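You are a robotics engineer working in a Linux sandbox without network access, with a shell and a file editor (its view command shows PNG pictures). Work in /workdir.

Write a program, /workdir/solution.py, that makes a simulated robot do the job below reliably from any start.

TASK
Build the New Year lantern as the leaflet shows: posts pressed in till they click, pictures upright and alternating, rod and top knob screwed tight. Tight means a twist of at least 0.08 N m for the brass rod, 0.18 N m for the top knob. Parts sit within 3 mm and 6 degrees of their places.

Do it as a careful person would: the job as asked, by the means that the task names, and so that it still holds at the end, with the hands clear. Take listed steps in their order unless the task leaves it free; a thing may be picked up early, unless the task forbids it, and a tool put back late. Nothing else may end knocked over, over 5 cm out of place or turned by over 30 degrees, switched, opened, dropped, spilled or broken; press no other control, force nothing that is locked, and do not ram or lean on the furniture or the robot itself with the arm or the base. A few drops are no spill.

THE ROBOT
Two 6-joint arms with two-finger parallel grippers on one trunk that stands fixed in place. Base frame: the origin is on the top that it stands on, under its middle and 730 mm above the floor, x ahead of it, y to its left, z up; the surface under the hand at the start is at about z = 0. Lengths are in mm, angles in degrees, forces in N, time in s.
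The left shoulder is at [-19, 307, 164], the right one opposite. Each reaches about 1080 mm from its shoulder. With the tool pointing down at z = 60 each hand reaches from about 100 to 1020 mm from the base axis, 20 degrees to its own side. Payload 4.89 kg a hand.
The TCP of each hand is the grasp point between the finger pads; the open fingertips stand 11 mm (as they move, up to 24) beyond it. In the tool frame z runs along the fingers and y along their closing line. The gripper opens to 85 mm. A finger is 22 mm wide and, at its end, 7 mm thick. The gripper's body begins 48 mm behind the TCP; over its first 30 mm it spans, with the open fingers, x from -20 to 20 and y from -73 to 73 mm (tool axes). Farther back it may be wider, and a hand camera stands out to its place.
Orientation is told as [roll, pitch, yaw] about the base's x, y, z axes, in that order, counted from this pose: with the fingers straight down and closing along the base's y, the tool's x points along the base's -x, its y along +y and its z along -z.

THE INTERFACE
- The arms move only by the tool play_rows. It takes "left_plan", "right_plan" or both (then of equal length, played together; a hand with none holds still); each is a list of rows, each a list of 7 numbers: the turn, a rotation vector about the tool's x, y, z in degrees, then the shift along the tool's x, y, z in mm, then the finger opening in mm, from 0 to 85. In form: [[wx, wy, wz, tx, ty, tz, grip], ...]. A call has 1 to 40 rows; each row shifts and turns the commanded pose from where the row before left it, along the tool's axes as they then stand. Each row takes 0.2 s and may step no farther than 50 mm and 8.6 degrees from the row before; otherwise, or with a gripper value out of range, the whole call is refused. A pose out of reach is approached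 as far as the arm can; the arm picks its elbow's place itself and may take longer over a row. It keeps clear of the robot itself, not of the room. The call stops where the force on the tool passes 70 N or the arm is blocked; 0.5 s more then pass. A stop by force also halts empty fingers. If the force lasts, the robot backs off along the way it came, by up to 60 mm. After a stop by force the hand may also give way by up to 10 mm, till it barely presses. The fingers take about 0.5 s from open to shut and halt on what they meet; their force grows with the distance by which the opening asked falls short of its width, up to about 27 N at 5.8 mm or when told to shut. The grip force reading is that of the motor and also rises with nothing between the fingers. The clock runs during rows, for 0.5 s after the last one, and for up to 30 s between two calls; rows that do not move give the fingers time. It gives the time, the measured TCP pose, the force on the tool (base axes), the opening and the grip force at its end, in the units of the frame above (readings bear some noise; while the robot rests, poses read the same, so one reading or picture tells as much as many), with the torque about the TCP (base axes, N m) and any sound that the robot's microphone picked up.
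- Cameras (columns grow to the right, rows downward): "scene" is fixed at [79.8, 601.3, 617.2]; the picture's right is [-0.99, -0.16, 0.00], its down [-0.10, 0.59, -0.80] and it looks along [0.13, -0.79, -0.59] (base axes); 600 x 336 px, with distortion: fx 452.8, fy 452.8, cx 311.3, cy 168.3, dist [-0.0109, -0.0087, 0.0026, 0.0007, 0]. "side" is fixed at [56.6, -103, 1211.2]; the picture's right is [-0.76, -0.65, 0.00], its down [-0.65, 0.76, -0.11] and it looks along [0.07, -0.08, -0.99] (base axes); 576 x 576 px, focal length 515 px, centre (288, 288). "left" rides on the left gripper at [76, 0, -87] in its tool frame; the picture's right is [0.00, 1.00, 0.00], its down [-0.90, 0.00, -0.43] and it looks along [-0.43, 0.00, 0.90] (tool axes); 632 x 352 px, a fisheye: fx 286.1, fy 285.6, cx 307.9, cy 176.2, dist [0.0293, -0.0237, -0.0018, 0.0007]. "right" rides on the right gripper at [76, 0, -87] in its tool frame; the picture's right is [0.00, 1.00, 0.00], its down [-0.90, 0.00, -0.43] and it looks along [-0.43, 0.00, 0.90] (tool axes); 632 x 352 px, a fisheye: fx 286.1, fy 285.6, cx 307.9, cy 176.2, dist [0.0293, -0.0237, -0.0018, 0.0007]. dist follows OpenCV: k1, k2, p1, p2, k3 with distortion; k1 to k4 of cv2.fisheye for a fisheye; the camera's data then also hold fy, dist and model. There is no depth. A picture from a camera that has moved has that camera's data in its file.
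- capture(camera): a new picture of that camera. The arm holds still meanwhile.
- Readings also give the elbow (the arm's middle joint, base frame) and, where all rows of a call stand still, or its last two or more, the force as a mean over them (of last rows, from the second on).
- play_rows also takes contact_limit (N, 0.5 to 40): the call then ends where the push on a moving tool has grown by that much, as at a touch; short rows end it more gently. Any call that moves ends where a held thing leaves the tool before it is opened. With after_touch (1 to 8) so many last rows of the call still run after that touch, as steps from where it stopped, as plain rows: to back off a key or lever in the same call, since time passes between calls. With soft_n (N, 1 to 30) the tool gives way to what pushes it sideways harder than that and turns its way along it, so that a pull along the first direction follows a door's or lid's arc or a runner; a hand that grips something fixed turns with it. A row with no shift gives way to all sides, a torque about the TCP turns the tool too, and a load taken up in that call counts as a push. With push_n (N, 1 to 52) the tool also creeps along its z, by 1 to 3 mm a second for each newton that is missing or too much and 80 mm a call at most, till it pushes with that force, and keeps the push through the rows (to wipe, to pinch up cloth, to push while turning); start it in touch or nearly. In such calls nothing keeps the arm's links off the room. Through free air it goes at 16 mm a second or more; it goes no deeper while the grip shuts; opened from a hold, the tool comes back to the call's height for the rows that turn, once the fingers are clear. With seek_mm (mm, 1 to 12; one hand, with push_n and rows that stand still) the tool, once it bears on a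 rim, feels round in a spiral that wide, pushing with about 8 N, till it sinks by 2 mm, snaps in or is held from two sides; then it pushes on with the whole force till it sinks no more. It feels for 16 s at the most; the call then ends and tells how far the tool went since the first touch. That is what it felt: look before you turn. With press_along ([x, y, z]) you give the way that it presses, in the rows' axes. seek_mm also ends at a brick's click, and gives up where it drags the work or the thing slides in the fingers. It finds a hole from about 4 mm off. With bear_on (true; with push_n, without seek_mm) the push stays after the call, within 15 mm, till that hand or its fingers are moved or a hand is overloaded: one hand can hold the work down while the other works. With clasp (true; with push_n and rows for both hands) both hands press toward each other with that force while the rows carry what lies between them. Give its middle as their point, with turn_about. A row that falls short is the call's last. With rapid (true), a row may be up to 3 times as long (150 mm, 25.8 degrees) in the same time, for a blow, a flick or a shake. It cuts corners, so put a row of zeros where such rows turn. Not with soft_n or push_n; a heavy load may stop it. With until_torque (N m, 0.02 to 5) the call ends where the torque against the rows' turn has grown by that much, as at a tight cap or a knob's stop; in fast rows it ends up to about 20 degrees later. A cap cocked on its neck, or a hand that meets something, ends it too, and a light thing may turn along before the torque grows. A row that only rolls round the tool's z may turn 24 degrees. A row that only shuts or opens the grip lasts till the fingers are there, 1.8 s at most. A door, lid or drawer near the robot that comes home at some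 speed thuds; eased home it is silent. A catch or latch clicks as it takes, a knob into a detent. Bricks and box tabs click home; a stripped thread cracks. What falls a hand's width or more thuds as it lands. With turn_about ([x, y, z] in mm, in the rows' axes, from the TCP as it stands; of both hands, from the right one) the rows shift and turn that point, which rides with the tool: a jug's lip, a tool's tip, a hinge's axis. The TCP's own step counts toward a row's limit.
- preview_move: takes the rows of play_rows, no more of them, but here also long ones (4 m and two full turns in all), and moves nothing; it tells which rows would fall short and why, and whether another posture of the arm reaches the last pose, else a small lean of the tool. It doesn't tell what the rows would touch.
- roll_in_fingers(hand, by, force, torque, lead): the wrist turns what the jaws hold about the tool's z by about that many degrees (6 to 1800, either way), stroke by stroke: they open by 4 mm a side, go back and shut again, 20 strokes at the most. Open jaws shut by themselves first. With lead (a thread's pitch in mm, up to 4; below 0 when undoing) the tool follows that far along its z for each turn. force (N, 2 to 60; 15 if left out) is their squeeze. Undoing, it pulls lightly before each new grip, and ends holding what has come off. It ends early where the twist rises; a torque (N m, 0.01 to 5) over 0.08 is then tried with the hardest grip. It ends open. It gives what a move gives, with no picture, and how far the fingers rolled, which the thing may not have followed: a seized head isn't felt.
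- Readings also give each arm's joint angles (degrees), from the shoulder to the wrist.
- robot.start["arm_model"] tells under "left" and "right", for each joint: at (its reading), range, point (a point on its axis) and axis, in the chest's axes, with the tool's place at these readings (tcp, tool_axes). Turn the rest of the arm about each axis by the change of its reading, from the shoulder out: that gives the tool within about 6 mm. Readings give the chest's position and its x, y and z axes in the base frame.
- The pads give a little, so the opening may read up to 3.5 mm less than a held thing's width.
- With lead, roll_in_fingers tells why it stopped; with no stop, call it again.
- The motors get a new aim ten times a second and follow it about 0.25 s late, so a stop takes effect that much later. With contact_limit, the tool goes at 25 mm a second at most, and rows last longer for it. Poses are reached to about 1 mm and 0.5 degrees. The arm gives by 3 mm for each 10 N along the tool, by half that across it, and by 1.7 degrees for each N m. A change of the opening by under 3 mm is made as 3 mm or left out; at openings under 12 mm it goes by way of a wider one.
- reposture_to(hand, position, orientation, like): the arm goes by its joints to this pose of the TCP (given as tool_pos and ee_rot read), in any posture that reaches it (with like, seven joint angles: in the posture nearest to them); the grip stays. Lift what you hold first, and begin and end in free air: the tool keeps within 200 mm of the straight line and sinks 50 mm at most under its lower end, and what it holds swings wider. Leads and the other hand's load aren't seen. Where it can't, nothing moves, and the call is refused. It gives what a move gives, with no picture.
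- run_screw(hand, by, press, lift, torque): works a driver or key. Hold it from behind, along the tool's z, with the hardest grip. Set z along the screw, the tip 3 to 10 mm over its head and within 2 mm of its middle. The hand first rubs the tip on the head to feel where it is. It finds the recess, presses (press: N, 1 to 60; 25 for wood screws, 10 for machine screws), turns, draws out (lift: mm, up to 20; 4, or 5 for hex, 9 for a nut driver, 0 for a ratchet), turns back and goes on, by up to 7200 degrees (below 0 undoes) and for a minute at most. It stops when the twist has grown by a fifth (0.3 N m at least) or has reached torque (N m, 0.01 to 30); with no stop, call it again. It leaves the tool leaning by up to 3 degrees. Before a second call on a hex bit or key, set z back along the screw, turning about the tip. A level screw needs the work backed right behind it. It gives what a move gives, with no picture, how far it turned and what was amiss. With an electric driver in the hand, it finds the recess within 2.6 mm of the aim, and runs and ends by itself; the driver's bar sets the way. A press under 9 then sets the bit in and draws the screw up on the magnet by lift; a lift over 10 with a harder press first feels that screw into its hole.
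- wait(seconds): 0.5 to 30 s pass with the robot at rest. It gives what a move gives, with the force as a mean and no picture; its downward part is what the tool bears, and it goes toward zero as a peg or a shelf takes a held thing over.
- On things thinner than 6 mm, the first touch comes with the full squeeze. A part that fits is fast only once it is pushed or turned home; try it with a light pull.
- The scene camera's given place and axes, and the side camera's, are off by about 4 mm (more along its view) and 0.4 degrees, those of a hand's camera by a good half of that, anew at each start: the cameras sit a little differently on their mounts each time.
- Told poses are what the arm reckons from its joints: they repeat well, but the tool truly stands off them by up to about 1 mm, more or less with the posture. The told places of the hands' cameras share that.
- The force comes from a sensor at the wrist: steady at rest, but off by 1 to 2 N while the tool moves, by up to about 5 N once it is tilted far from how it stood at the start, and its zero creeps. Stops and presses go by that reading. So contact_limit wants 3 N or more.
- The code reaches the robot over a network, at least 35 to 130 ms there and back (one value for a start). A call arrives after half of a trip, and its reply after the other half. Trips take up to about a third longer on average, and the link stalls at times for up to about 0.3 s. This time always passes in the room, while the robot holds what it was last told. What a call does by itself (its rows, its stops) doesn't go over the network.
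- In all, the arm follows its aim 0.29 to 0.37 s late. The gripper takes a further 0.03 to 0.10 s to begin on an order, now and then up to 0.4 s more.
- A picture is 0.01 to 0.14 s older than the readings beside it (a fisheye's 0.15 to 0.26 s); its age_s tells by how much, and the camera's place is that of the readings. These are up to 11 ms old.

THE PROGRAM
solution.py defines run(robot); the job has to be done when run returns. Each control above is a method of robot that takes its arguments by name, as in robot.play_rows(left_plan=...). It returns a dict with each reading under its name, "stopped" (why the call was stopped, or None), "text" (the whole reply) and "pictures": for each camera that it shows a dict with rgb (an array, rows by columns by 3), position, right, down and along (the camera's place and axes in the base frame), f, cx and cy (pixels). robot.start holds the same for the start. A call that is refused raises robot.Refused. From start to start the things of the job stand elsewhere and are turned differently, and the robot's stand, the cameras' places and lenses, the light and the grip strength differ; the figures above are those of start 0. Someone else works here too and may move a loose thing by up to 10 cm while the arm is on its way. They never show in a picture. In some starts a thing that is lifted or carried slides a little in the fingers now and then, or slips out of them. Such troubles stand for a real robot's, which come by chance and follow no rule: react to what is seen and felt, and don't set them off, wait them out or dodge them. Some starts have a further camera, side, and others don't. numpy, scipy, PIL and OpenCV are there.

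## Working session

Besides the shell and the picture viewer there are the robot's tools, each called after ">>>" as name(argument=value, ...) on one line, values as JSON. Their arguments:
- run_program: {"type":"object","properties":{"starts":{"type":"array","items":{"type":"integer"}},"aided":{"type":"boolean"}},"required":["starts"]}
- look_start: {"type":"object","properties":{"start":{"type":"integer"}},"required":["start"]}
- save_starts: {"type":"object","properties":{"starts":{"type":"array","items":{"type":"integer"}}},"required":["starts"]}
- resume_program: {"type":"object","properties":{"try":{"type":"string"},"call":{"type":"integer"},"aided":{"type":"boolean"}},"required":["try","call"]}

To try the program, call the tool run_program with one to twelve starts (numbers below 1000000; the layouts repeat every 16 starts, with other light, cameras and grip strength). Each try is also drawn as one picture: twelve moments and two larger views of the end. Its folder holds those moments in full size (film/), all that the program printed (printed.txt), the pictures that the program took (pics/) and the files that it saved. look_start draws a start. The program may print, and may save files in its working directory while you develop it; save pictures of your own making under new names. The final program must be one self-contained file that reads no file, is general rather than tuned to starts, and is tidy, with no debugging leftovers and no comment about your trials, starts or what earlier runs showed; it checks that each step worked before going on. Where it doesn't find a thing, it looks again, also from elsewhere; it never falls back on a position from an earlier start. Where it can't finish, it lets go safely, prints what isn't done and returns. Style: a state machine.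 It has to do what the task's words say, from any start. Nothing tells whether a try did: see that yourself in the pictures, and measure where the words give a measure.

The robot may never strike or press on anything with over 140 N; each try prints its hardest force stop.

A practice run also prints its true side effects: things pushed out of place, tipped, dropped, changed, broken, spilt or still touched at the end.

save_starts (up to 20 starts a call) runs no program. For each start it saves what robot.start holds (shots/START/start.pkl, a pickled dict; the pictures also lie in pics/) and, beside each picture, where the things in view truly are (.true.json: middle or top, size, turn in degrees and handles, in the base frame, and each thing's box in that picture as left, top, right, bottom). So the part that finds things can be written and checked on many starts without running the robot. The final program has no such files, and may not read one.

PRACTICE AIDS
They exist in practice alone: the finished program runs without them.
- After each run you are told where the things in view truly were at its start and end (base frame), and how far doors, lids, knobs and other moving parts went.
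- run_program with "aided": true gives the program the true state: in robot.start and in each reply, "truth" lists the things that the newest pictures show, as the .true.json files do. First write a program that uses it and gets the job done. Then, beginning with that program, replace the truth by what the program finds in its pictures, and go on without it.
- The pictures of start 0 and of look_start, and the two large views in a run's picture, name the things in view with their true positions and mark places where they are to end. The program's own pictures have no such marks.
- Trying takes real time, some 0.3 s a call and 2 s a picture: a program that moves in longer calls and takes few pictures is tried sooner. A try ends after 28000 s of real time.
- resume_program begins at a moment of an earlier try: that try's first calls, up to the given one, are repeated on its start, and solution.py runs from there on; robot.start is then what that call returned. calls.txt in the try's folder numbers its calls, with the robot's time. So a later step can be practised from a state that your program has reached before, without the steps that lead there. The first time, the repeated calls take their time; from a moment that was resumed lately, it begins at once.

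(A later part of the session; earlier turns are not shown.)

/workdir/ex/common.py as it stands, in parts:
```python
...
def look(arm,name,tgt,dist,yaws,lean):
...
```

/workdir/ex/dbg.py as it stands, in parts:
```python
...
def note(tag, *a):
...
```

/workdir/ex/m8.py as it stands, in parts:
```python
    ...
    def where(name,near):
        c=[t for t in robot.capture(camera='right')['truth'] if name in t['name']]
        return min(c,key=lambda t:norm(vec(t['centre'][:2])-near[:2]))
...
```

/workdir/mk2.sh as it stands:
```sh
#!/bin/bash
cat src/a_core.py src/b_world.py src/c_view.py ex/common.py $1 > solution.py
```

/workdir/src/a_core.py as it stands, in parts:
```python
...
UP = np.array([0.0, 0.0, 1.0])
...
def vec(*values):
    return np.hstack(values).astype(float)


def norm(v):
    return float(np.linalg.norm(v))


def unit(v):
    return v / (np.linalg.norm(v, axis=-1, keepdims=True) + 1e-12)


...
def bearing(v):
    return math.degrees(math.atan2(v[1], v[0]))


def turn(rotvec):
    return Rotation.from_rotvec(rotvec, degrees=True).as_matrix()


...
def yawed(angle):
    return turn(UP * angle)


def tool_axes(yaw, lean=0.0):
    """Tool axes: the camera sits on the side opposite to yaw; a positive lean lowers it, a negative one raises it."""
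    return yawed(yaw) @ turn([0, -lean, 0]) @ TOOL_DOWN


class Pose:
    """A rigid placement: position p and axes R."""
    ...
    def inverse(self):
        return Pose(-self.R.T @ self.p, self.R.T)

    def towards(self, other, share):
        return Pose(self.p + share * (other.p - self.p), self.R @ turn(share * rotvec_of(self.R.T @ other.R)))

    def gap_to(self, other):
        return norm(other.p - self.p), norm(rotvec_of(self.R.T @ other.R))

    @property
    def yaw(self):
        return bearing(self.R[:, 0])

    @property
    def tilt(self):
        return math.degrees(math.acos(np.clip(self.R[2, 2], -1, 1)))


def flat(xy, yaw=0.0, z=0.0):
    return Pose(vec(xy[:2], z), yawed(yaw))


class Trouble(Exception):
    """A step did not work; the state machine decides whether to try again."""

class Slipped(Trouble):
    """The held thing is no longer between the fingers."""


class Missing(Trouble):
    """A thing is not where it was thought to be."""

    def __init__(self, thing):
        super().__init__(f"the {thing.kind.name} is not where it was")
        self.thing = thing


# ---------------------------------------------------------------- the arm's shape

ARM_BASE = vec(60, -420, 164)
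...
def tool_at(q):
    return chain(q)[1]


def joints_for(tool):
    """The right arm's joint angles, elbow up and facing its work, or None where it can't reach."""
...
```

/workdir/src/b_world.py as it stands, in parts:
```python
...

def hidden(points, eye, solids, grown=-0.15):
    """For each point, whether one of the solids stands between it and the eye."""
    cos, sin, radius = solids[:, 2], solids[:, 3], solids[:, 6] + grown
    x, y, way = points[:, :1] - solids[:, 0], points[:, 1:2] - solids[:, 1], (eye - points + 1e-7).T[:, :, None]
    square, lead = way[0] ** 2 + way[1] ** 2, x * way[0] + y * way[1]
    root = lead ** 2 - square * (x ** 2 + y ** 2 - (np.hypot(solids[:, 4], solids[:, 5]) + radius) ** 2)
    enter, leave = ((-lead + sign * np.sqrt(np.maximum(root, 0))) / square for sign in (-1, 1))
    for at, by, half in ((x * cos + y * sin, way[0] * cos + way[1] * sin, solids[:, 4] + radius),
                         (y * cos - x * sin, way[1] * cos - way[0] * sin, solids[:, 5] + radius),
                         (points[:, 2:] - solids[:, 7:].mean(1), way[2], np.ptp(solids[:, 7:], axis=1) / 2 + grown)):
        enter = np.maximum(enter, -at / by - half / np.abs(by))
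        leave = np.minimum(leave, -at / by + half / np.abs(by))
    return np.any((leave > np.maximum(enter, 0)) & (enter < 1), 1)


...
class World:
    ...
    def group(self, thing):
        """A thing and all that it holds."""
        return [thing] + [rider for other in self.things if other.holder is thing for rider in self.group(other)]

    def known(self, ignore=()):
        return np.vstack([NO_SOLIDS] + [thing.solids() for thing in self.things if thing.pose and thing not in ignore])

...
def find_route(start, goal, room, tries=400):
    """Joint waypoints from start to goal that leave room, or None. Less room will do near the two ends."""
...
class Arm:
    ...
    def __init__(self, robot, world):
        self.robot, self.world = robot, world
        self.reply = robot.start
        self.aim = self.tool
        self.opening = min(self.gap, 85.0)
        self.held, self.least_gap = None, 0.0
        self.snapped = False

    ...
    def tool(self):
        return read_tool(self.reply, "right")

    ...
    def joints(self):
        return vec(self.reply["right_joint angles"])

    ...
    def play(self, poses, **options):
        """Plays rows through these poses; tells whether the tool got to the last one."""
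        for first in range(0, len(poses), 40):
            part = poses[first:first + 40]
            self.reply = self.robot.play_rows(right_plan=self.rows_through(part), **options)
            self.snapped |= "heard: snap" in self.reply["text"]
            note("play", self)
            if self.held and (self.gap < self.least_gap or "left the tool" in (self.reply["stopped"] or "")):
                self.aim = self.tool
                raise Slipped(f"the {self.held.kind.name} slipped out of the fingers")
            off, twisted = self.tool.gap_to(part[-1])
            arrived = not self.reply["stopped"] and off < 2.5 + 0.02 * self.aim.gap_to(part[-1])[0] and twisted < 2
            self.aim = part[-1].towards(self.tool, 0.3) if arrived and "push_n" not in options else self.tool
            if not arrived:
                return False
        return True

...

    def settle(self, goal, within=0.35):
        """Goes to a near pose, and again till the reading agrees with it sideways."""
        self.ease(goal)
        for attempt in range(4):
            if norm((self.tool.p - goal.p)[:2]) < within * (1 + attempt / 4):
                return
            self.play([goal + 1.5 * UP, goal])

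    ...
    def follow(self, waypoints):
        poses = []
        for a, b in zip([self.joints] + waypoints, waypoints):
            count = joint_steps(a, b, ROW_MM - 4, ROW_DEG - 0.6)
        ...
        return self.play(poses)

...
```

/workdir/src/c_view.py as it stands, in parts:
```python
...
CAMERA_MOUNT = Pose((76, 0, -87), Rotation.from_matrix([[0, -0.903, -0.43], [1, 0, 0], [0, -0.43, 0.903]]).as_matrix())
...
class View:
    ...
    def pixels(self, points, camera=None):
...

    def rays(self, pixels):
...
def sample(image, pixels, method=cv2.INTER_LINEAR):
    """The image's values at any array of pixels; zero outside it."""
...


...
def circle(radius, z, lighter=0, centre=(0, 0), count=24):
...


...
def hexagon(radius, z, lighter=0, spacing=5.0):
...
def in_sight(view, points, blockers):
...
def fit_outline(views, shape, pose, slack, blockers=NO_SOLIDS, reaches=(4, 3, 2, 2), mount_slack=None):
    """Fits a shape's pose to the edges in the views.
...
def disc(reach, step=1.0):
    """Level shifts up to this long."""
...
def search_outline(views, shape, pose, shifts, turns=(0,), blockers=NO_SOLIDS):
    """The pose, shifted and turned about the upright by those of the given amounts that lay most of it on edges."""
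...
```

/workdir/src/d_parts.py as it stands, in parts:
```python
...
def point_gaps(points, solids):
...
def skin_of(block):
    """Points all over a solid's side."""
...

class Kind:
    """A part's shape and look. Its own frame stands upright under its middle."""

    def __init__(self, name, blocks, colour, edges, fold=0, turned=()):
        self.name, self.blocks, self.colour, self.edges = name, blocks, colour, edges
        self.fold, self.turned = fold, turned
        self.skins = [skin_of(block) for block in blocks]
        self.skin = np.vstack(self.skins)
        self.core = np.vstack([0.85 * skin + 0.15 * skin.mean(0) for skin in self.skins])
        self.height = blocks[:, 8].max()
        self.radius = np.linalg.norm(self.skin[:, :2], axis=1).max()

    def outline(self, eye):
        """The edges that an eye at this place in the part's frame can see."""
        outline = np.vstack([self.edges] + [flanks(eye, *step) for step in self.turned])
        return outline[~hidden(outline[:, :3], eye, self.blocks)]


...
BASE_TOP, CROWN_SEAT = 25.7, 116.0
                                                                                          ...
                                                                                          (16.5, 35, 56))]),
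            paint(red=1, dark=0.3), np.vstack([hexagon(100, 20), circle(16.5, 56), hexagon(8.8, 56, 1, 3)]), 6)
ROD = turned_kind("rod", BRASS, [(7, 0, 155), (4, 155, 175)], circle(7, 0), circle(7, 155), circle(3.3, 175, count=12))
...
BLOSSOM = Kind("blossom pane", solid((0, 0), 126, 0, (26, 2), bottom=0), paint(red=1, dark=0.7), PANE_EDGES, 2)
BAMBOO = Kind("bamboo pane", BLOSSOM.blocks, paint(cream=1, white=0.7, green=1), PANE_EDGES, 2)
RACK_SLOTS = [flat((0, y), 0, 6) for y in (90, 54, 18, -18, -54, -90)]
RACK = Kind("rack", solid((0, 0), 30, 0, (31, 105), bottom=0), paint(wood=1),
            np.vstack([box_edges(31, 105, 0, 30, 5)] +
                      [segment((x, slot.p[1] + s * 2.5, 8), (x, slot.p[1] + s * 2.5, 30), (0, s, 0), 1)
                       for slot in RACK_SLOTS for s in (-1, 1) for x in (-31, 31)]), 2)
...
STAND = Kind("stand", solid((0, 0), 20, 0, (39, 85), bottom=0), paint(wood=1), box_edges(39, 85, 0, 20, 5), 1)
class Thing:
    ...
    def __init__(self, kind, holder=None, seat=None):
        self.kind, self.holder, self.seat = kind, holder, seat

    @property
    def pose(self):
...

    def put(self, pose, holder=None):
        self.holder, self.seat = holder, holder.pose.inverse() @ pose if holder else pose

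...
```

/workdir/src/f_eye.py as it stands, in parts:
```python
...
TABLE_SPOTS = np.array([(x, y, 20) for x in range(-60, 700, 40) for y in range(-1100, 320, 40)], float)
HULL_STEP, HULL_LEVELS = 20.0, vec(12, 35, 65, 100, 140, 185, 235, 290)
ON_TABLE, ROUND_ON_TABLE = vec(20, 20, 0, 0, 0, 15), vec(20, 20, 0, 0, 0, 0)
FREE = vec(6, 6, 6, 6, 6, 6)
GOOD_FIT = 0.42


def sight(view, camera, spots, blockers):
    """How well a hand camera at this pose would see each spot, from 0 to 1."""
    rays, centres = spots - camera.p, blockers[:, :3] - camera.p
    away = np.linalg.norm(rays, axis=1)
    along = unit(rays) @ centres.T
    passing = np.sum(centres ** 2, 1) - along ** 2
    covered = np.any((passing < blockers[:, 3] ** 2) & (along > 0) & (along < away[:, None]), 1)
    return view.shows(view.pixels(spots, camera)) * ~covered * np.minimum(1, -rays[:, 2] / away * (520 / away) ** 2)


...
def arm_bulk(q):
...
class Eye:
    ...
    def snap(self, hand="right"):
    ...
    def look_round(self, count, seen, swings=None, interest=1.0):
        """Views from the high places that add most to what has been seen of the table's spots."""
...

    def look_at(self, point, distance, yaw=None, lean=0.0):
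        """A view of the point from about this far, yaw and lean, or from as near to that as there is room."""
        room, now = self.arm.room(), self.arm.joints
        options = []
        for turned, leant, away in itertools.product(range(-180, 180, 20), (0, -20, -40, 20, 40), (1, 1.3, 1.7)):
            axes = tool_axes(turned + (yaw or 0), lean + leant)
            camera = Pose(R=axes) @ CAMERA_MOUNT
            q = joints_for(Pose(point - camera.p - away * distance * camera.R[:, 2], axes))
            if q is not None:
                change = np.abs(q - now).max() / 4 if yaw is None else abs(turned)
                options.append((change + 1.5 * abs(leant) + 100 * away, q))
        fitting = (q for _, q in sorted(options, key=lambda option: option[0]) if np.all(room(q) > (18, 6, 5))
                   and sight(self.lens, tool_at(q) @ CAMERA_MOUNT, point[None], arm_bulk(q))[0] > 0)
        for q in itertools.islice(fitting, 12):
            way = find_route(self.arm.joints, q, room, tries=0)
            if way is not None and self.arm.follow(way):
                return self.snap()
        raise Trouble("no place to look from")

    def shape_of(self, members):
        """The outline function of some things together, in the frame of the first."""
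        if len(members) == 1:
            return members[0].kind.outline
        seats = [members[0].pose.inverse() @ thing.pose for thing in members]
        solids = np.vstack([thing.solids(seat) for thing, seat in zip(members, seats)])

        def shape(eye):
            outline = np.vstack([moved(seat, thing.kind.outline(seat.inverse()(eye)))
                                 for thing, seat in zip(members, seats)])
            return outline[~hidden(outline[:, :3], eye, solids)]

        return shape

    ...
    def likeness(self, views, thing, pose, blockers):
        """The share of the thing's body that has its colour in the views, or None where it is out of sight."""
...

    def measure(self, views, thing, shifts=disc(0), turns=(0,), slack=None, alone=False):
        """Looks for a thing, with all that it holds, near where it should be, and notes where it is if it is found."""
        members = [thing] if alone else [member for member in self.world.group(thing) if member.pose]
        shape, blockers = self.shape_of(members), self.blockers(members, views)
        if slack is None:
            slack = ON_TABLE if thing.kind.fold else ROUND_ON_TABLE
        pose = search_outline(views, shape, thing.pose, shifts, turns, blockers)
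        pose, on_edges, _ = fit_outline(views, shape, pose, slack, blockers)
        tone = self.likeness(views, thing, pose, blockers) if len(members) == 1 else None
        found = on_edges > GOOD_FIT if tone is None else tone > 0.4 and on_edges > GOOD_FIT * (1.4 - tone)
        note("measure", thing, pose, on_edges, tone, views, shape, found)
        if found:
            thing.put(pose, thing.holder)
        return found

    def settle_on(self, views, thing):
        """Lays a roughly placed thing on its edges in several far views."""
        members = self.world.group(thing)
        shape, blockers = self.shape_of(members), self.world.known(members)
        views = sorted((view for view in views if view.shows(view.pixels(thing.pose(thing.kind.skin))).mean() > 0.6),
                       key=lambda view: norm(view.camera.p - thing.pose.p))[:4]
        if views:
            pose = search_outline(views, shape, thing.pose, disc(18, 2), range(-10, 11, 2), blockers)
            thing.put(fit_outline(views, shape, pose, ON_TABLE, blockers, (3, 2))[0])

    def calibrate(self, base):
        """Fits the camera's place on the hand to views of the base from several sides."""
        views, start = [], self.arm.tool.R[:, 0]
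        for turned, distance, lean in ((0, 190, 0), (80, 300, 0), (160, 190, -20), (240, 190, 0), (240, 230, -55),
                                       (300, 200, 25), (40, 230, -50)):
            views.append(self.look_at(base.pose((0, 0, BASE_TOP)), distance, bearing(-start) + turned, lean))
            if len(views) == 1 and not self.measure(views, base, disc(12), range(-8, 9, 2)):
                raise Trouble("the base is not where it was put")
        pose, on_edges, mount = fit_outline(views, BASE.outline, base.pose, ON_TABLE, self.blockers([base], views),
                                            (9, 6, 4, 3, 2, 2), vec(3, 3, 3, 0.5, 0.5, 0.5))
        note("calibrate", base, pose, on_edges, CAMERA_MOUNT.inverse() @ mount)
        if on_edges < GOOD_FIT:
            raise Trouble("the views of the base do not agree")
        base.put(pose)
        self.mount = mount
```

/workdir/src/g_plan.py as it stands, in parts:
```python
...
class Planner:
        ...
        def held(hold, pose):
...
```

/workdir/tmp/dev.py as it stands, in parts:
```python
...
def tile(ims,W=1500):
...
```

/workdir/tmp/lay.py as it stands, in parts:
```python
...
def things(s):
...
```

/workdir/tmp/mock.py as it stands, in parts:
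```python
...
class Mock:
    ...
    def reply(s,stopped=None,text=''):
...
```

View /workdir/tmp/a.png

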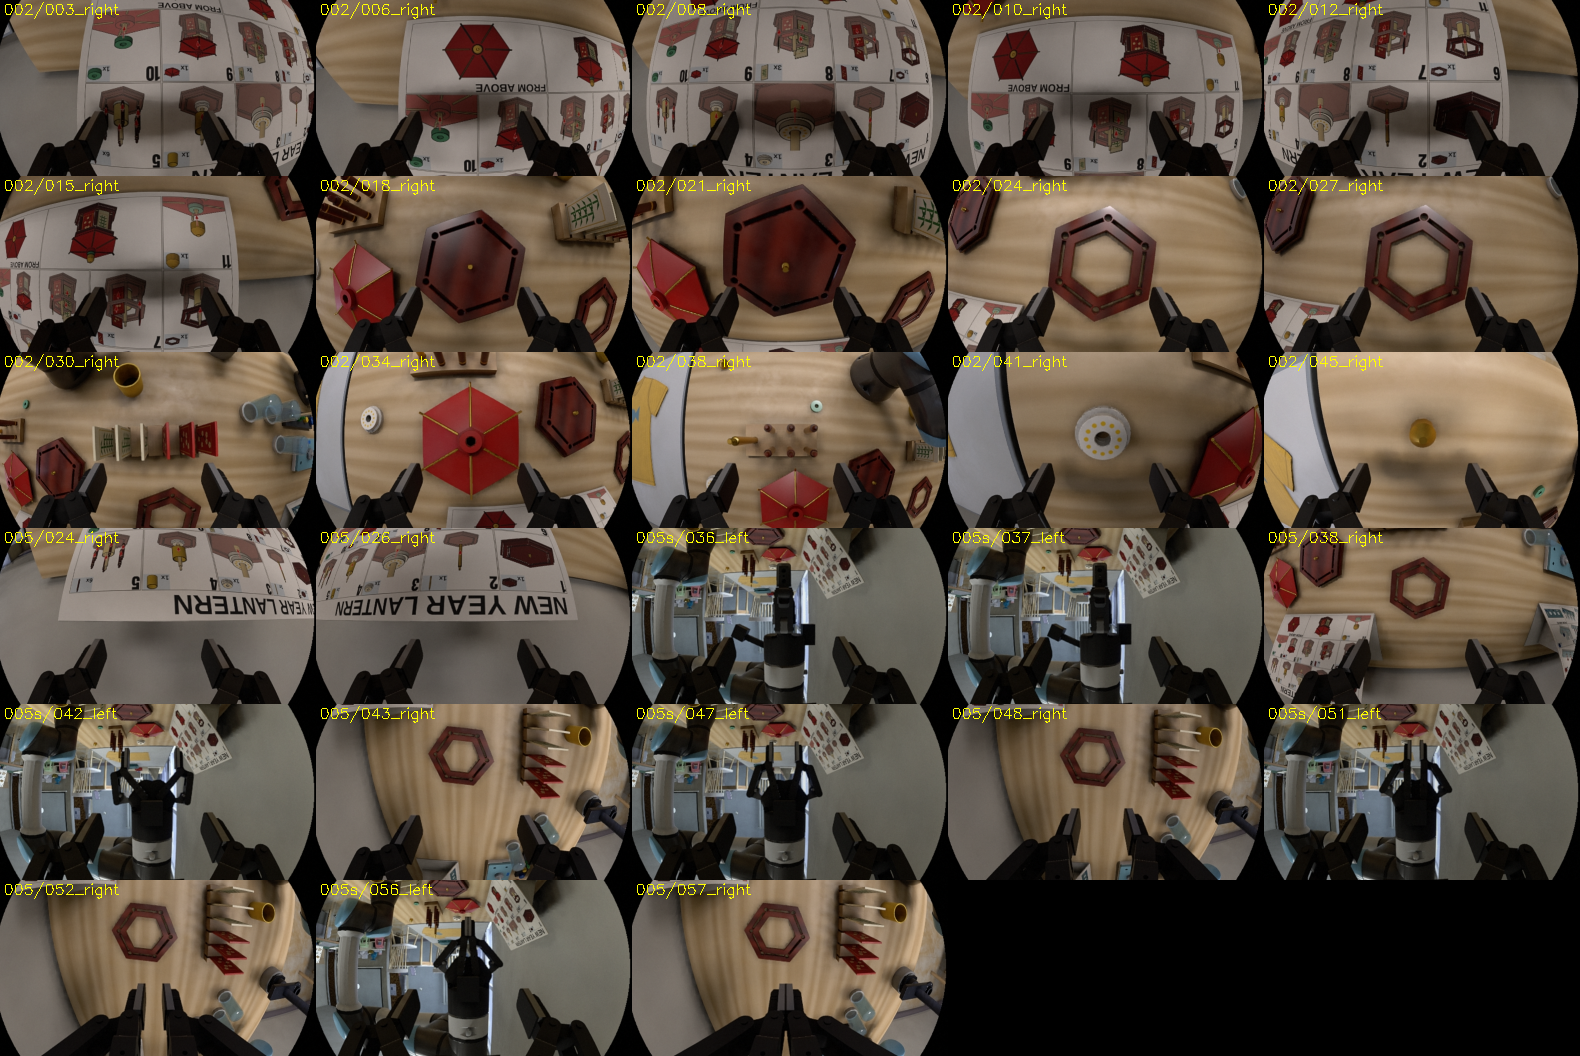

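```bash
cd /workdir; python - <<'E'
import cv2,glob,numpy as np
def crop(f,x0,y0,x1,y1,s):
    im=cv2.imread(f)[y0:y1,x0:x1]; im=cv2.resize(im,None,fx=s,fy=s,interpolation=cv2.INTER_CUBIC)[::-1,::-1]; im=(255*(im/255.)**0.65).astype(np.uint8)
    return np.pad(im,((0,760-im.shape[0]),(0,0),(0,0)))
a=crop('runs/002_start2/pics/008_right.png',220,5,520,160,3.2); b=crop('runs/002_start2/pics/015_right.png',120,35,260,185,4.6)
cv2.imwrite('tmp/a.png',np.hstack([a,b]))
E
```

```text
(no output)
```

View /workdir/tmp/a.png

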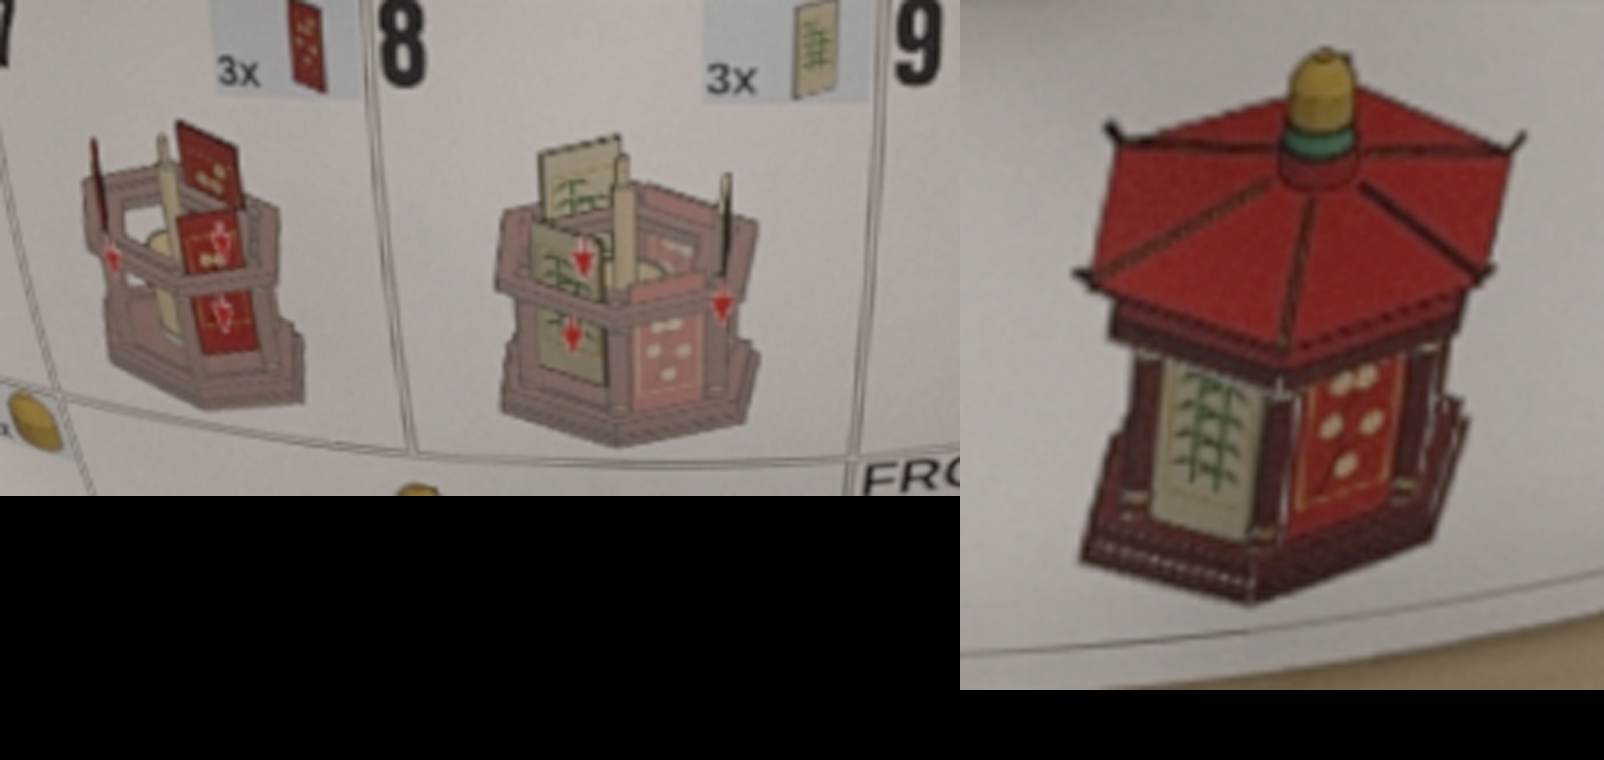

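```bash
cd /workdir; grep -ho "stopped[^;]\{0,140\}\|the jaws[^;.]\{0,100\}\|the twist[^;.]\{0,100\}" runs/0{07,08,09,10,11,12,13,14,15,16,17,18,19,20}*/printed.txt | sed -E 's/[0-9]+(\.[0-9]+)?/N/g' | cut -c1-110 | sort | uniq -c | sort -rn | grep -v "force on the tool changed" | head -20; grep -h "nothing" runs/*/printed.txt | cut -c1-400 | head -5; cp -r src src_032
```

```text
      2 the twist at the wrist rose to the torque asked for ['fingers rolled: N
      2 stopped: the twist at the wrist rose to the torque asked for']
      2 stopped in row N (right hand): the held thing left the tool
      1 stopped': None, 'text': 'right hand would fall short: row N (row N: joint N at its end (N is at the shoulder)
      1 stopped': None, 'text': 'every row is in reach', 'every row is in reach': '', 'truth': [{'name': 'lantern base
      1 stopped': None, 'text': "right hand would fall short: row N (row N: the arm would meet the robot's body
[63 188s]   screw the grip shut on nothing [ 426.7 -470.3  175.9] t: 187.8 left_tool_pos: [47.5, 260.0, 689.6] left_ee_rot: [-0.1, -0.1, -28.1] left_contact_force: [-0.6, -0.5, -0.7] left_mean force: [-0.33, -0.73, -0.63] left
[64 190s]   screw the jaws are shut, and hold nothing [ 426.7 -470.3  175.9] t: 190.1 left_tool_pos: [47.5, 260.0, 689.6] left_ee_rot: [-0.1, -0.1, -28.1] left_contact_force: [-0.2, -0.6, -0.4] left_mean force: [-0.33, -0.73, -0.63] left
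[65 192s]   screw the jaws are shut, and hold nothing [ 426.7 -470.3  175.9] t: 192.2 left_tool_pos: [47.5, 260.0, 689.6] left_ee_rot: [-0.1, -0.1, -28.1] left_contact_force: [-0.5, -0.5, -0.6] left_mean force: [-0.37, -0.74, -0.61] left
[66 194s]   screw the jaws are shut, and hold nothing [ 426.7 -470.3  175.9] t: 194.4 left_tool_pos: [47.5, 260.0, 689.6] left_ee_rot: [-0.1, -0.1, -28.1] left_contact_force: [-0.5, -0.8, -0.5] left_mean force: [-0.34, -0.76, -0.62] left
[67 197s]   screw the jaws are shut, and hold nothing [ 426.7 -470.3  175.9] t: 196.6 left_tool_pos: [47.5, 260.0, 689.6] left_ee_rot: [-0.1, -0.1, -28.1] left_contact_force: [-0.2, -0.8, -0.5] left_mean force: [-0.31, -0.79, -0.62] left
```

```bash
cd /workdir; cat > tmp/ed.py <<'E'
def sub(path, *pairs):
    p='/workdir/src/'+path; s=open(p).read()
    for a,b in zip(pairs[::2],pairs[1::2]):
        assert s.count(a)==1, (path, s.count(a), a[:80])
        s=s.replace(a,b)
    open(p,'w').write(s)
def between(path, start, end, new):
    p='/workdir/src/'+path; s=open(p).read()
    assert s.count(start)==1,(path,start,s.count(start)); i=s.index(start); j=len(s) if end is None else s.index(end,i+1)
    open(p,'w').write(s[:i]+new+s[j:])
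E
python - <<'E'
exec(open('/workdir/tmp/ed.py').read())
between('a_core.py','class Slipped(Trouble):','# ---------------------------------------------------------------- the arm','''class Missing(Trouble):
    """A thing is not where it was thought to be, and has to be searched for."""

    def __init__(self, thing, how="is not where it was"):
        super().__init__(f"the {thing.kind.name} {how}")
        self.thing = thing


''')
sub('b_world.py','''def hidden(points, eye, solids, grown=-0.15):
    """For each point, whether one of the solids stands between it and the eye."""
''','''def cover(points, eye, solids, grown):
    """For each point, the share of its way to the eye that lies behind solids."""
''','''    return np.any((leave > np.maximum(enter, 0)) & (enter < 1), 1)
''','''    return np.where((leave > np.maximum(enter, 0)) & (enter < 1), leave, 0).max(1, initial=0)


def hidden(points, eye, solids, grown=-0.15):
    return cover(points, eye, solids, grown) > 0
''','''        self.held, self.least_gap = None, 0.0
''','''        self.held, self.grip, self.least_gap = None, None, 0.0
''','''            if self.held and (self.gap < self.least_gap or "left the tool" in (self.reply["stopped"] or "")):
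                self.aim = self.tool
                raise Slipped(f"the {self.held.kind.name} slipped out of the fingers")
''','''            if self.held and self.gap < self.least_gap:
                thing, self.held, self.aim = self.held, None, self.tool
                thing.put(thing.pose - thing.points[:, 2].min() * UP)
                raise Missing(thing, "slipped out of the fingers")
''','''        for attempt in range(4):
            if norm((self.tool.p - goal.p)[:2]) < within * (1 + attempt / 4):
                return
''','''        for attempt in range(3):
            if norm((self.tool.p - goal.p)[:2]) < within * (1 + attempt / 2):
                return
''','def settle(self, goal, within=0.35)','def settle(self, goal, within=0.4)')

between('d_parts.py','class Kind:','    def outline(self, eye):','''ON_SIDE = np.array([[0.0, 0.0, -1.0], [0.0, 1.0, 0.0], [1.0, 0.0, 0.0]])
ON_FACE = ON_SIDE @ yawed(-90)


class Kind:
    """A part's shape and look. Its own frame stands upright under its middle."""

    def __init__(self, name, blocks, colour, edges, fold=0, turned=()):
        self.name, self.blocks, self.colour, self.edges = name, blocks, colour, edges
        self.fold, self.turned = fold, turned
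        self.skins = [skin_of(block) for block in blocks]
        self.skin = np.vstack(self.skins)
        self.core = np.vstack([0.85 * skin + 0.15 * skin.mean(0) for skin in self.skins])
        self.height = blocks[:, 8].max()
        self.middle = self.height / 2 * UP
        self.radius = np.linalg.norm(self.skin[:, :2], axis=1).max()
        self.lying = None
        if self.height > 2 * self.radius:
            self.lying = Pose((self.height / 2, 0, blocks[0, 5] if fold else self.radius), ON_FACE if fold else ON_SIDE)

    def resting(self, pose):
        """The exact pose of standing or lying on the table that this pose comes near to, or None."""
        middle, up = pose(self.middle), pose.R[2]
        if pose.tilt < 4:
            rest = flat(middle, pose.yaw)
        elif self.lying and (abs(up[1]) > 0.997 if self.fold else abs(up[2]) < 0.05):
            rest = flat(middle, bearing(-pose.R[:, 2])) @ self.lying
        else:
            return None
        return rest if abs(rest(self.middle)[2] - middle[2]) < 3 else None

''')
sub('d_parts.py','''RACK_SLOTS = [''','''PANES = (BLOSSOM, BAMBOO)
# A pane's picture begins nearer to its top than to its bottom, so this band is only blank at the bottom end.
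TELLING_BAND = np.array([(x, 0, z) for x in range(-23, 24, 1) for z in np.arange(102.5, 111, 0.7)])
RACK_SLOTS = [''','''    def put(self, pose, holder=None):''','''    @property
    def points(self):
        return self.pose(self.kind.skin)

    @property
    def slack(self):
        """How far each of its pose's six values may stray: along the table if it is level, else only a little."""
        plumb = np.abs(self.pose.R[2]) > 0.99999
        slack = vec(20 * ~plumb, 15 * plumb) if plumb.any() else np.full(6, 0.7)
        return slack * vec(np.ones(5), bool(self.kind.fold))

    def put(self, pose, holder=None):''','''        self.kind, self.holder, self.seat = kind, holder, seat
''','''        self.kind, self.holder, self.seat = kind, holder, seat
        self.just_found = False
''','hexagon(8.8, 56, 1, 3)','circle(7.8, 56, 1)')

s=open('/workdir/src/e_find.py').read()
s+='''

FAR = 2000.0


class Backdrop:
    """A view's verdict on places: for those of a colour that no known thing accounts for, against those without it."""

    def __init__(self, view, things, colour):
        self.view, self.eye = view, view.camera.p
        self.depth, worth = np.full(view.open.shape, FAR, np.float32), np.ones(view.open.shape, np.float32)
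        for thing in things:
            corners, into = view.pixels(thing.points), thing.pose.inverse()
            low, high = np.clip([corners.min(0) - 8, corners.max(0) + 8], 0, view.open.shape[::-1]).astype(int)
            columns, rows = np.mgrid[low[0]:high[0], low[1]:high[1]].reshape(2, -1)
            behind = cover(into(self.eye + FAR * view.rays(np.c_[columns, rows])), into(self.eye), thing.kind.blocks, 2.5)
            self.depth[rows, columns] = np.minimum(self.depth[rows, columns], FAR * (1 - behind))
            if thing.kind not in (RACK, STAND):
                worth[rows[behind > 0], columns[behind > 0]] = 0.3
        own = np.minimum(view.colours @ colour, 1)
        self.layers = np.dstack([own * worth - 0.5 * (1 - own), view.open, self.depth]).astype(np.float32)

    def verdicts(self, points):
        """The verdict on each point, and whether it is in sight."""
        verdict, shown, depth = np.moveaxis(sample(self.layers, self.view.pixels(points), cv2.INTER_NEAREST), -1, 0)
        seen = shown * (np.linalg.norm(points - self.eye, axis=-1) < depth + 6)
        return np.stack([verdict * seen, seen])

    def leads(self, count, draw):
        """The eye's place and a ray through a pixel that speaks for the thing, so many times."""
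        odds = (np.maximum(self.layers[..., 0], 0) ** 2 * self.view.open).ravel().astype(float) + 1e-9
        rows, columns = np.unravel_index(draw.choice(len(odds), count, p=odds / odds.sum()), self.view.open.shape)
        return np.c_[np.tile(self.eye, (count, 1)), self.view.rays(np.c_[columns, rows])]


def likely_poses(backdrops, solids, rests, yaws, tumble, centre, reach):
    """The few poses near the centre in which these solids agree best with the backdrops.

    Poses are drawn from the rests, turned by an angle within yaws; with tumble, half of them also lean any way by
    about so many degrees and may lie on top of other things. The best are then improved by small random steps.
    """
    draw = np.random.default_rng(0)
    size = np.hypot(solids[:, 4], solids[:, 5]) + solids[:, 6] + 14
    cloud = draw.uniform(vec((solids[:, :2] - size[:, None]).min(0), solids[:, 7].min() - 14),
                         vec((solids[:, :2] + size[:, None]).max(0), solids[:, 8].max() + 14), (20000, 3))
    gaps = point_gaps(cloud, solids)
    body, halo = cloud[gaps < -0.7][:32], cloud[(gaps > 5) & (gaps < 14)][:16]
    middle = body.mean(0)
    probes = np.vstack([body, halo]) - middle

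    def scores(places, axes, leaning):
        points = places[:, None] + probes @ axes.transpose(0, 2, 1)
        verdicts, seen = sum(backdrop.verdicts(points) for backdrop in backdrops)
        score = (verdicts[:, :32].mean(1) - 0.4 * verdicts[:, 32:].mean(1)) / (seen[:, :32].mean(1) + 1)
        return score - 0.05 * leaning - (points[:, :32, 2].min(1) < 0) - (np.linalg.norm((places - centre)[:, :2], axis=1) > reach)

    leads = np.vstack([backdrop.leads(60000 // len(backdrops), draw) for backdrop in backdrops])
    count = len(leads)
    leaning = (draw.random(count) < 0.5) & (tumble > 0)
    chosen = draw.integers(0, len(rests), count)
    axes = turn(draw.normal(0, tumble, (count, 3)) * leaning[:, None]) @ turn(np.outer(draw.uniform(*yaws, count), UP))
    axes = axes @ np.array([rest.R for rest in rests])[chosen]
    lifted = draw.exponential(25, count) * (draw.random(count) < 0.6) - (probes[:32] @ axes[:, 2].T).min(0) + 2
    heights = np.where(leaning, lifted, vec(*[rest(middle)[2] for rest in rests])[chosen])
    anchors = np.einsum("nij,nj->ni", axes, probes[draw.integers(0, 32, count)])
    places = leads[:, :3] + leads[:, 3:] * ((heights + anchors[:, 2] - leads[:, 2]) / leads[:, 5])[:, None] - anchors
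    near = np.flatnonzero(np.linalg.norm((places - centre)[:, :2], axis=1) < reach)[:25000]
    if not len(near):
        return []
    kept = near[np.argsort(-scores(places[near], axes[near], leaning[near]))[:120]]
    places, axes, leaning = places[kept], axes[kept], leaning[kept]
    for step in 9 * 0.78 ** np.arange(10):
        free = np.where(leaning[:, None], 1, (1, 1, 0, 0, 0, 1))
        changes = draw.normal(0, step, (12, len(places), 6)) * free * (np.arange(12) > 0)[:, None, None]
        tried = places + changes[..., :3], turn(changes[..., 3:].reshape(-1, 3)).reshape(12, -1, 3, 3) @ axes
        merits = scores(tried[0].reshape(-1, 3), tried[1].reshape(-1, 3, 3), np.tile(leaning, 12)).reshape(12, -1)
        best = merits.argmax(0), np.arange(len(places))
        places, axes = tried[0][best], tried[1][best]
    found = []
    for k in np.argsort(-merits[best]):
        if len(found) < 4 and all(norm(places[k] - places[other]) > 15 for other in found):
            found.append(k)
    return [(Pose(places[k] - axes[k] @ middle, axes[k]), float(merits[best][k])) for k in found]
'''
open('/workdir/src/e_find.py','w').write(s)

sub('f_eye.py','''ON_TABLE, ROUND_ON_TABLE = vec(20, 20, 0, 0, 0, 15), vec(20, 20, 0, 0, 0, 0)
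FREE = vec(6, 6, 6, 6, 6, 6)
GOOD_FIT = 0.42
''','''GOOD_FIT = 0.42


class Sighting(collections.namedtuple("Sighting", "pose on_edges tone")):
    """A fitted pose, the share of the outline that lies on edges there, and the share that has the right colour."""

    @property
    def good(self):
        if self.tone is None:
            return self.on_edges > GOOD_FIT
        return self.tone > 0.4 and self.on_edges > GOOD_FIT * (1.4 - self.tone)
''','fit_outline(views, shape, pose, ON_TABLE, blockers, (3, 2))','fit_outline(views, shape, pose, thing.slack, blockers, (3, 2))',
'base.pose, ON_TABLE, self.blockers','base.pose, base.slack, self.blockers',
'raise Trouble("the base is not where it was put")','raise Missing(base)')
between('f_eye.py','    def look_at(self, point','    def shape_of(self','''    def look_at(self, point, distance, yaw=None, lean=0.0):
        """A view of the point from about this far, yaw and lean, or from as near to that as there is room."""
        room, now = self.arm.room(), self.arm.joints
        sides = (-0.9, 0.9) if self.arm.held and self.arm.held.kind.radius > 40 else (0,)
        options = []
        for turned, leant, away, aside in itertools.product(range(-180, 180, 20), (0, -20, -40, 20, 40), (1, 1.3, 1.7), sides):
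            axes = tool_axes(turned + (yaw or 0), lean + leant)
            camera = Pose(R=axes) @ CAMERA_MOUNT
            q = joints_for(Pose(point - camera.p - away * distance * camera.R @ unit(vec(aside, 0, 1)), axes))
            if q is not None:
                change = np.abs(q - now).max() / 4 if yaw is None else abs(turned)
                options.append((change + 1.5 * abs(leant) + 100 * away, q))
        fitting = (q for _, q in sorted(options, key=lambda option: option[0]) if np.all(room(q) > (18, 6, 5))
                   and sight(self.lens, tool_at(q) @ CAMERA_MOUNT, point[None], arm_bulk(q))[0] > 0)
        for q in itertools.islice(fitting, 12):
            way = find_route(self.arm.joints, q, room, tries=0)
            if way is not None and self.arm.follow(way):
                return self.snap()
        return None

    def look_about(self, point, distance, stances):
        """Views of the point, each from a stance: a turn from where the hand is, a share of the distance, a lean."""
        yaw, way = bearing(-self.arm.tool.R[:, 0]), 1 if self.arm.joints[6] > 0 else -1
        views = [self.look_at(point, share * distance, yaw + way * turned, lean) for turned, share, lean in stances]
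        return [view for view in views if view]

''')
between('f_eye.py','    def measure(self, views','    def settle_on(','''    def sighting(self, views, members, shifts, turns, slack):
        """Fits the pose of the first of some things, near where it is thought to be, to the views."""
        thing, shape, blockers = members[0], self.shape_of(members), self.blockers(members, views)
        pose = search_outline(views, shape, thing.pose, shifts, turns, blockers)
        pose, on_edges, _ = fit_outline(views, shape, pose, slack, blockers)
        return Sighting(pose, on_edges, self.likeness(views, thing, pose, blockers) if len(members) == 1 else None)

    def measure(self, views, thing, shifts=disc(0), turns=(0,), slack=None, alone=False):
        """Looks for a thing, with all that it holds, near where it should be; notes where it is if it is found."""
        members = [thing] if alone else self.world.group(thing)
        seen = self.sighting(views, members, shifts, turns, thing.slack if slack is None else slack)
        note("measure", thing, seen.pose, seen.on_edges, seen.tone, views, None, seen.good)
        if seen.good:
            thing.put(seen.pose, thing.holder)
        return seen.good

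    def confirm(self, view, thing, *search, **options):
        """Measures a thing that has to be there; one that has just been searched for is believed without that."""
        believed, thing.just_found = thing.just_found, False
        if not self.measure([view], thing, *search, **options) and not believed:
            raise Missing(thing)

    def upright_lead(self, views, pane, blockers):
        """How much busier the band near a pane's top looks than the same band near its bottom, from -1 to 1."""
        busy = []
        for band in (TELLING_BAND, 2 * pane.kind.middle - TELLING_BAND):
            spreads = []
            for view in views:
                side = pane.pose.R[:, 1] @ unit(view.camera.p - pane.pose(pane.kind.middle))
                points = pane.pose(band + (0, math.copysign(2, side), 0))
                points = points[in_sight(view, points, blockers)]
                if abs(side) > 0.3 and len(points) > 0.4 * len(band):
                    spreads.append(norm(sample(view.tones, view.pixels(points)).std(0)))
            busy.append(np.median(spreads) if spreads else 0.025)
        return (busy[0] - busy[1]) / sum(busy)

    def candidates(self, views, thing, centre, reach, guesses):
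        """Sightings of a thing, however it lies, within reach of the centre; the most convincing first."""
        kind, members, last = thing.kind, self.world.group(thing), thing.pose
        others = [other for other in self.world.things if other.pose and other not in members]
        thing.put(Pose())
        coloured = [member for member in members if member.kind not in (RACK, STAND)] or members
        backdrops = [Backdrop(view, others, np.max([member.kind.colour for member in coloured], 0)) for view in views]
        solids = np.vstack([member.solids() for member in coloured])
        if len(members) > 1 or kind in (RACK, STAND):
            drawn = [Pose()], (last.yaw - 28, last.yaw + 28), 0
        else:
            drawn = [Pose(), kind.lying or Pose()], (0, 360), 90 if kind.lying else 15
        poses = likely_poses(backdrops, solids, *drawn, centre, reach) + [(guess, 0.1) for guess in guesses]
        if kind.lying:
            poses += [(pose @ Pose(2 * kind.middle, turn((180, 0, 0))), score) for pose, score in poses]
        turns = range(-30, 30, 3) if kind.fold == 6 and len(members) == 1 else range(-6, 7, 2)
        found = []
        for pose, score in poses:
            thing.put(pose)
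            seen = self.sighting(views, members, disc(8, 1.3), turns, vec(6, 6, 6, 6, 6, 6 * bool(kind.fold)))
            thing.put(kind.resting(seen.pose) or seen.pose)
            seen = self.sighting(views, members, disc(0), (0,), thing.slack)
            thing.put(seen.pose)
            sunk = -point_gaps(thing.points, self.world.known(members)).min()
            lead = self.upright_lead(views, thing, self.blockers(members, views)) if kind in PANES else 0.0
            note("candidate", thing, seen, score, sunk, lead, views)
            found.append((score + seen.on_edges + 0.5 * (seen.tone or 0.5) + 0.3 * lead - 0.03 * max(0, sunk - 3), seen))
        thing.put(last)
        return [seen for _, seen in sorted(found, key=lambda pair: -pair[0])]

    def search(self, thing, guesses=()):
        """Finds a thing anew, near where it was last or else anywhere on the table; tells whether it did."""
        kind, last, seen = thing.kind, thing.pose, np.zeros(len(TABLE_SPOTS))
        centre = last(kind.middle) * (1, 1, 0) if last else ARM_BASE * (1, 1, 0)
        sides, views = ((0, 1, 0), (110, 1, -15), (220, 1, 0)), []
        for reach in (230, 450, FAR) if last else (FAR, FAR):
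            near = np.linalg.norm(TABLE_SPOTS - centre, axis=1) < reach
            views += self.look_about(centre, 380, sides) if reach < 300 else self.look_round(5, seen, None, near + 0.02)
            tried = []
            for far in self.candidates(views, thing, centre, reach, guesses) if views else ():
                middle = far.pose(kind.middle)
                if len(tried) < 2 and (far.tone or 1) > 0.3 and all(norm(middle - other) > 40 for other in tried):
                    tried.append(middle)
                    thing.put(far.pose)
                    close = self.look_about(middle, 200 + kind.radius, sides)
                    best = self.candidates(close, thing, middle, 40, [far.pose, *guesses])[0] if len(close) > 1 else far
                    if best.good and best.on_edges > 0.45:
                        thing.put(best.pose)
                        thing.just_found = True
                        return True
            thing.put(last)
        return False

''')
between('f_eye.py','        views, start = [], self.arm.tool.R[:, 0]','        pose, on_edges, mount = fit_outline','''        views = self.look_about(base.pose((0, 0, BASE_TOP)), 190, (
            (0, 1, 0), (80, 1.6, 0), (160, 1, -20), (240, 1, 0), (240, 1.2, -55), (300, 1.05, 25), (40, 1.2, -50)))
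        if len(views) < 5:
            raise Trouble("there is no room to look at the base")
        self.confirm(views[0], base, disc(12), range(-8, 9, 2))
''')
E
```

```text
(no output)
```

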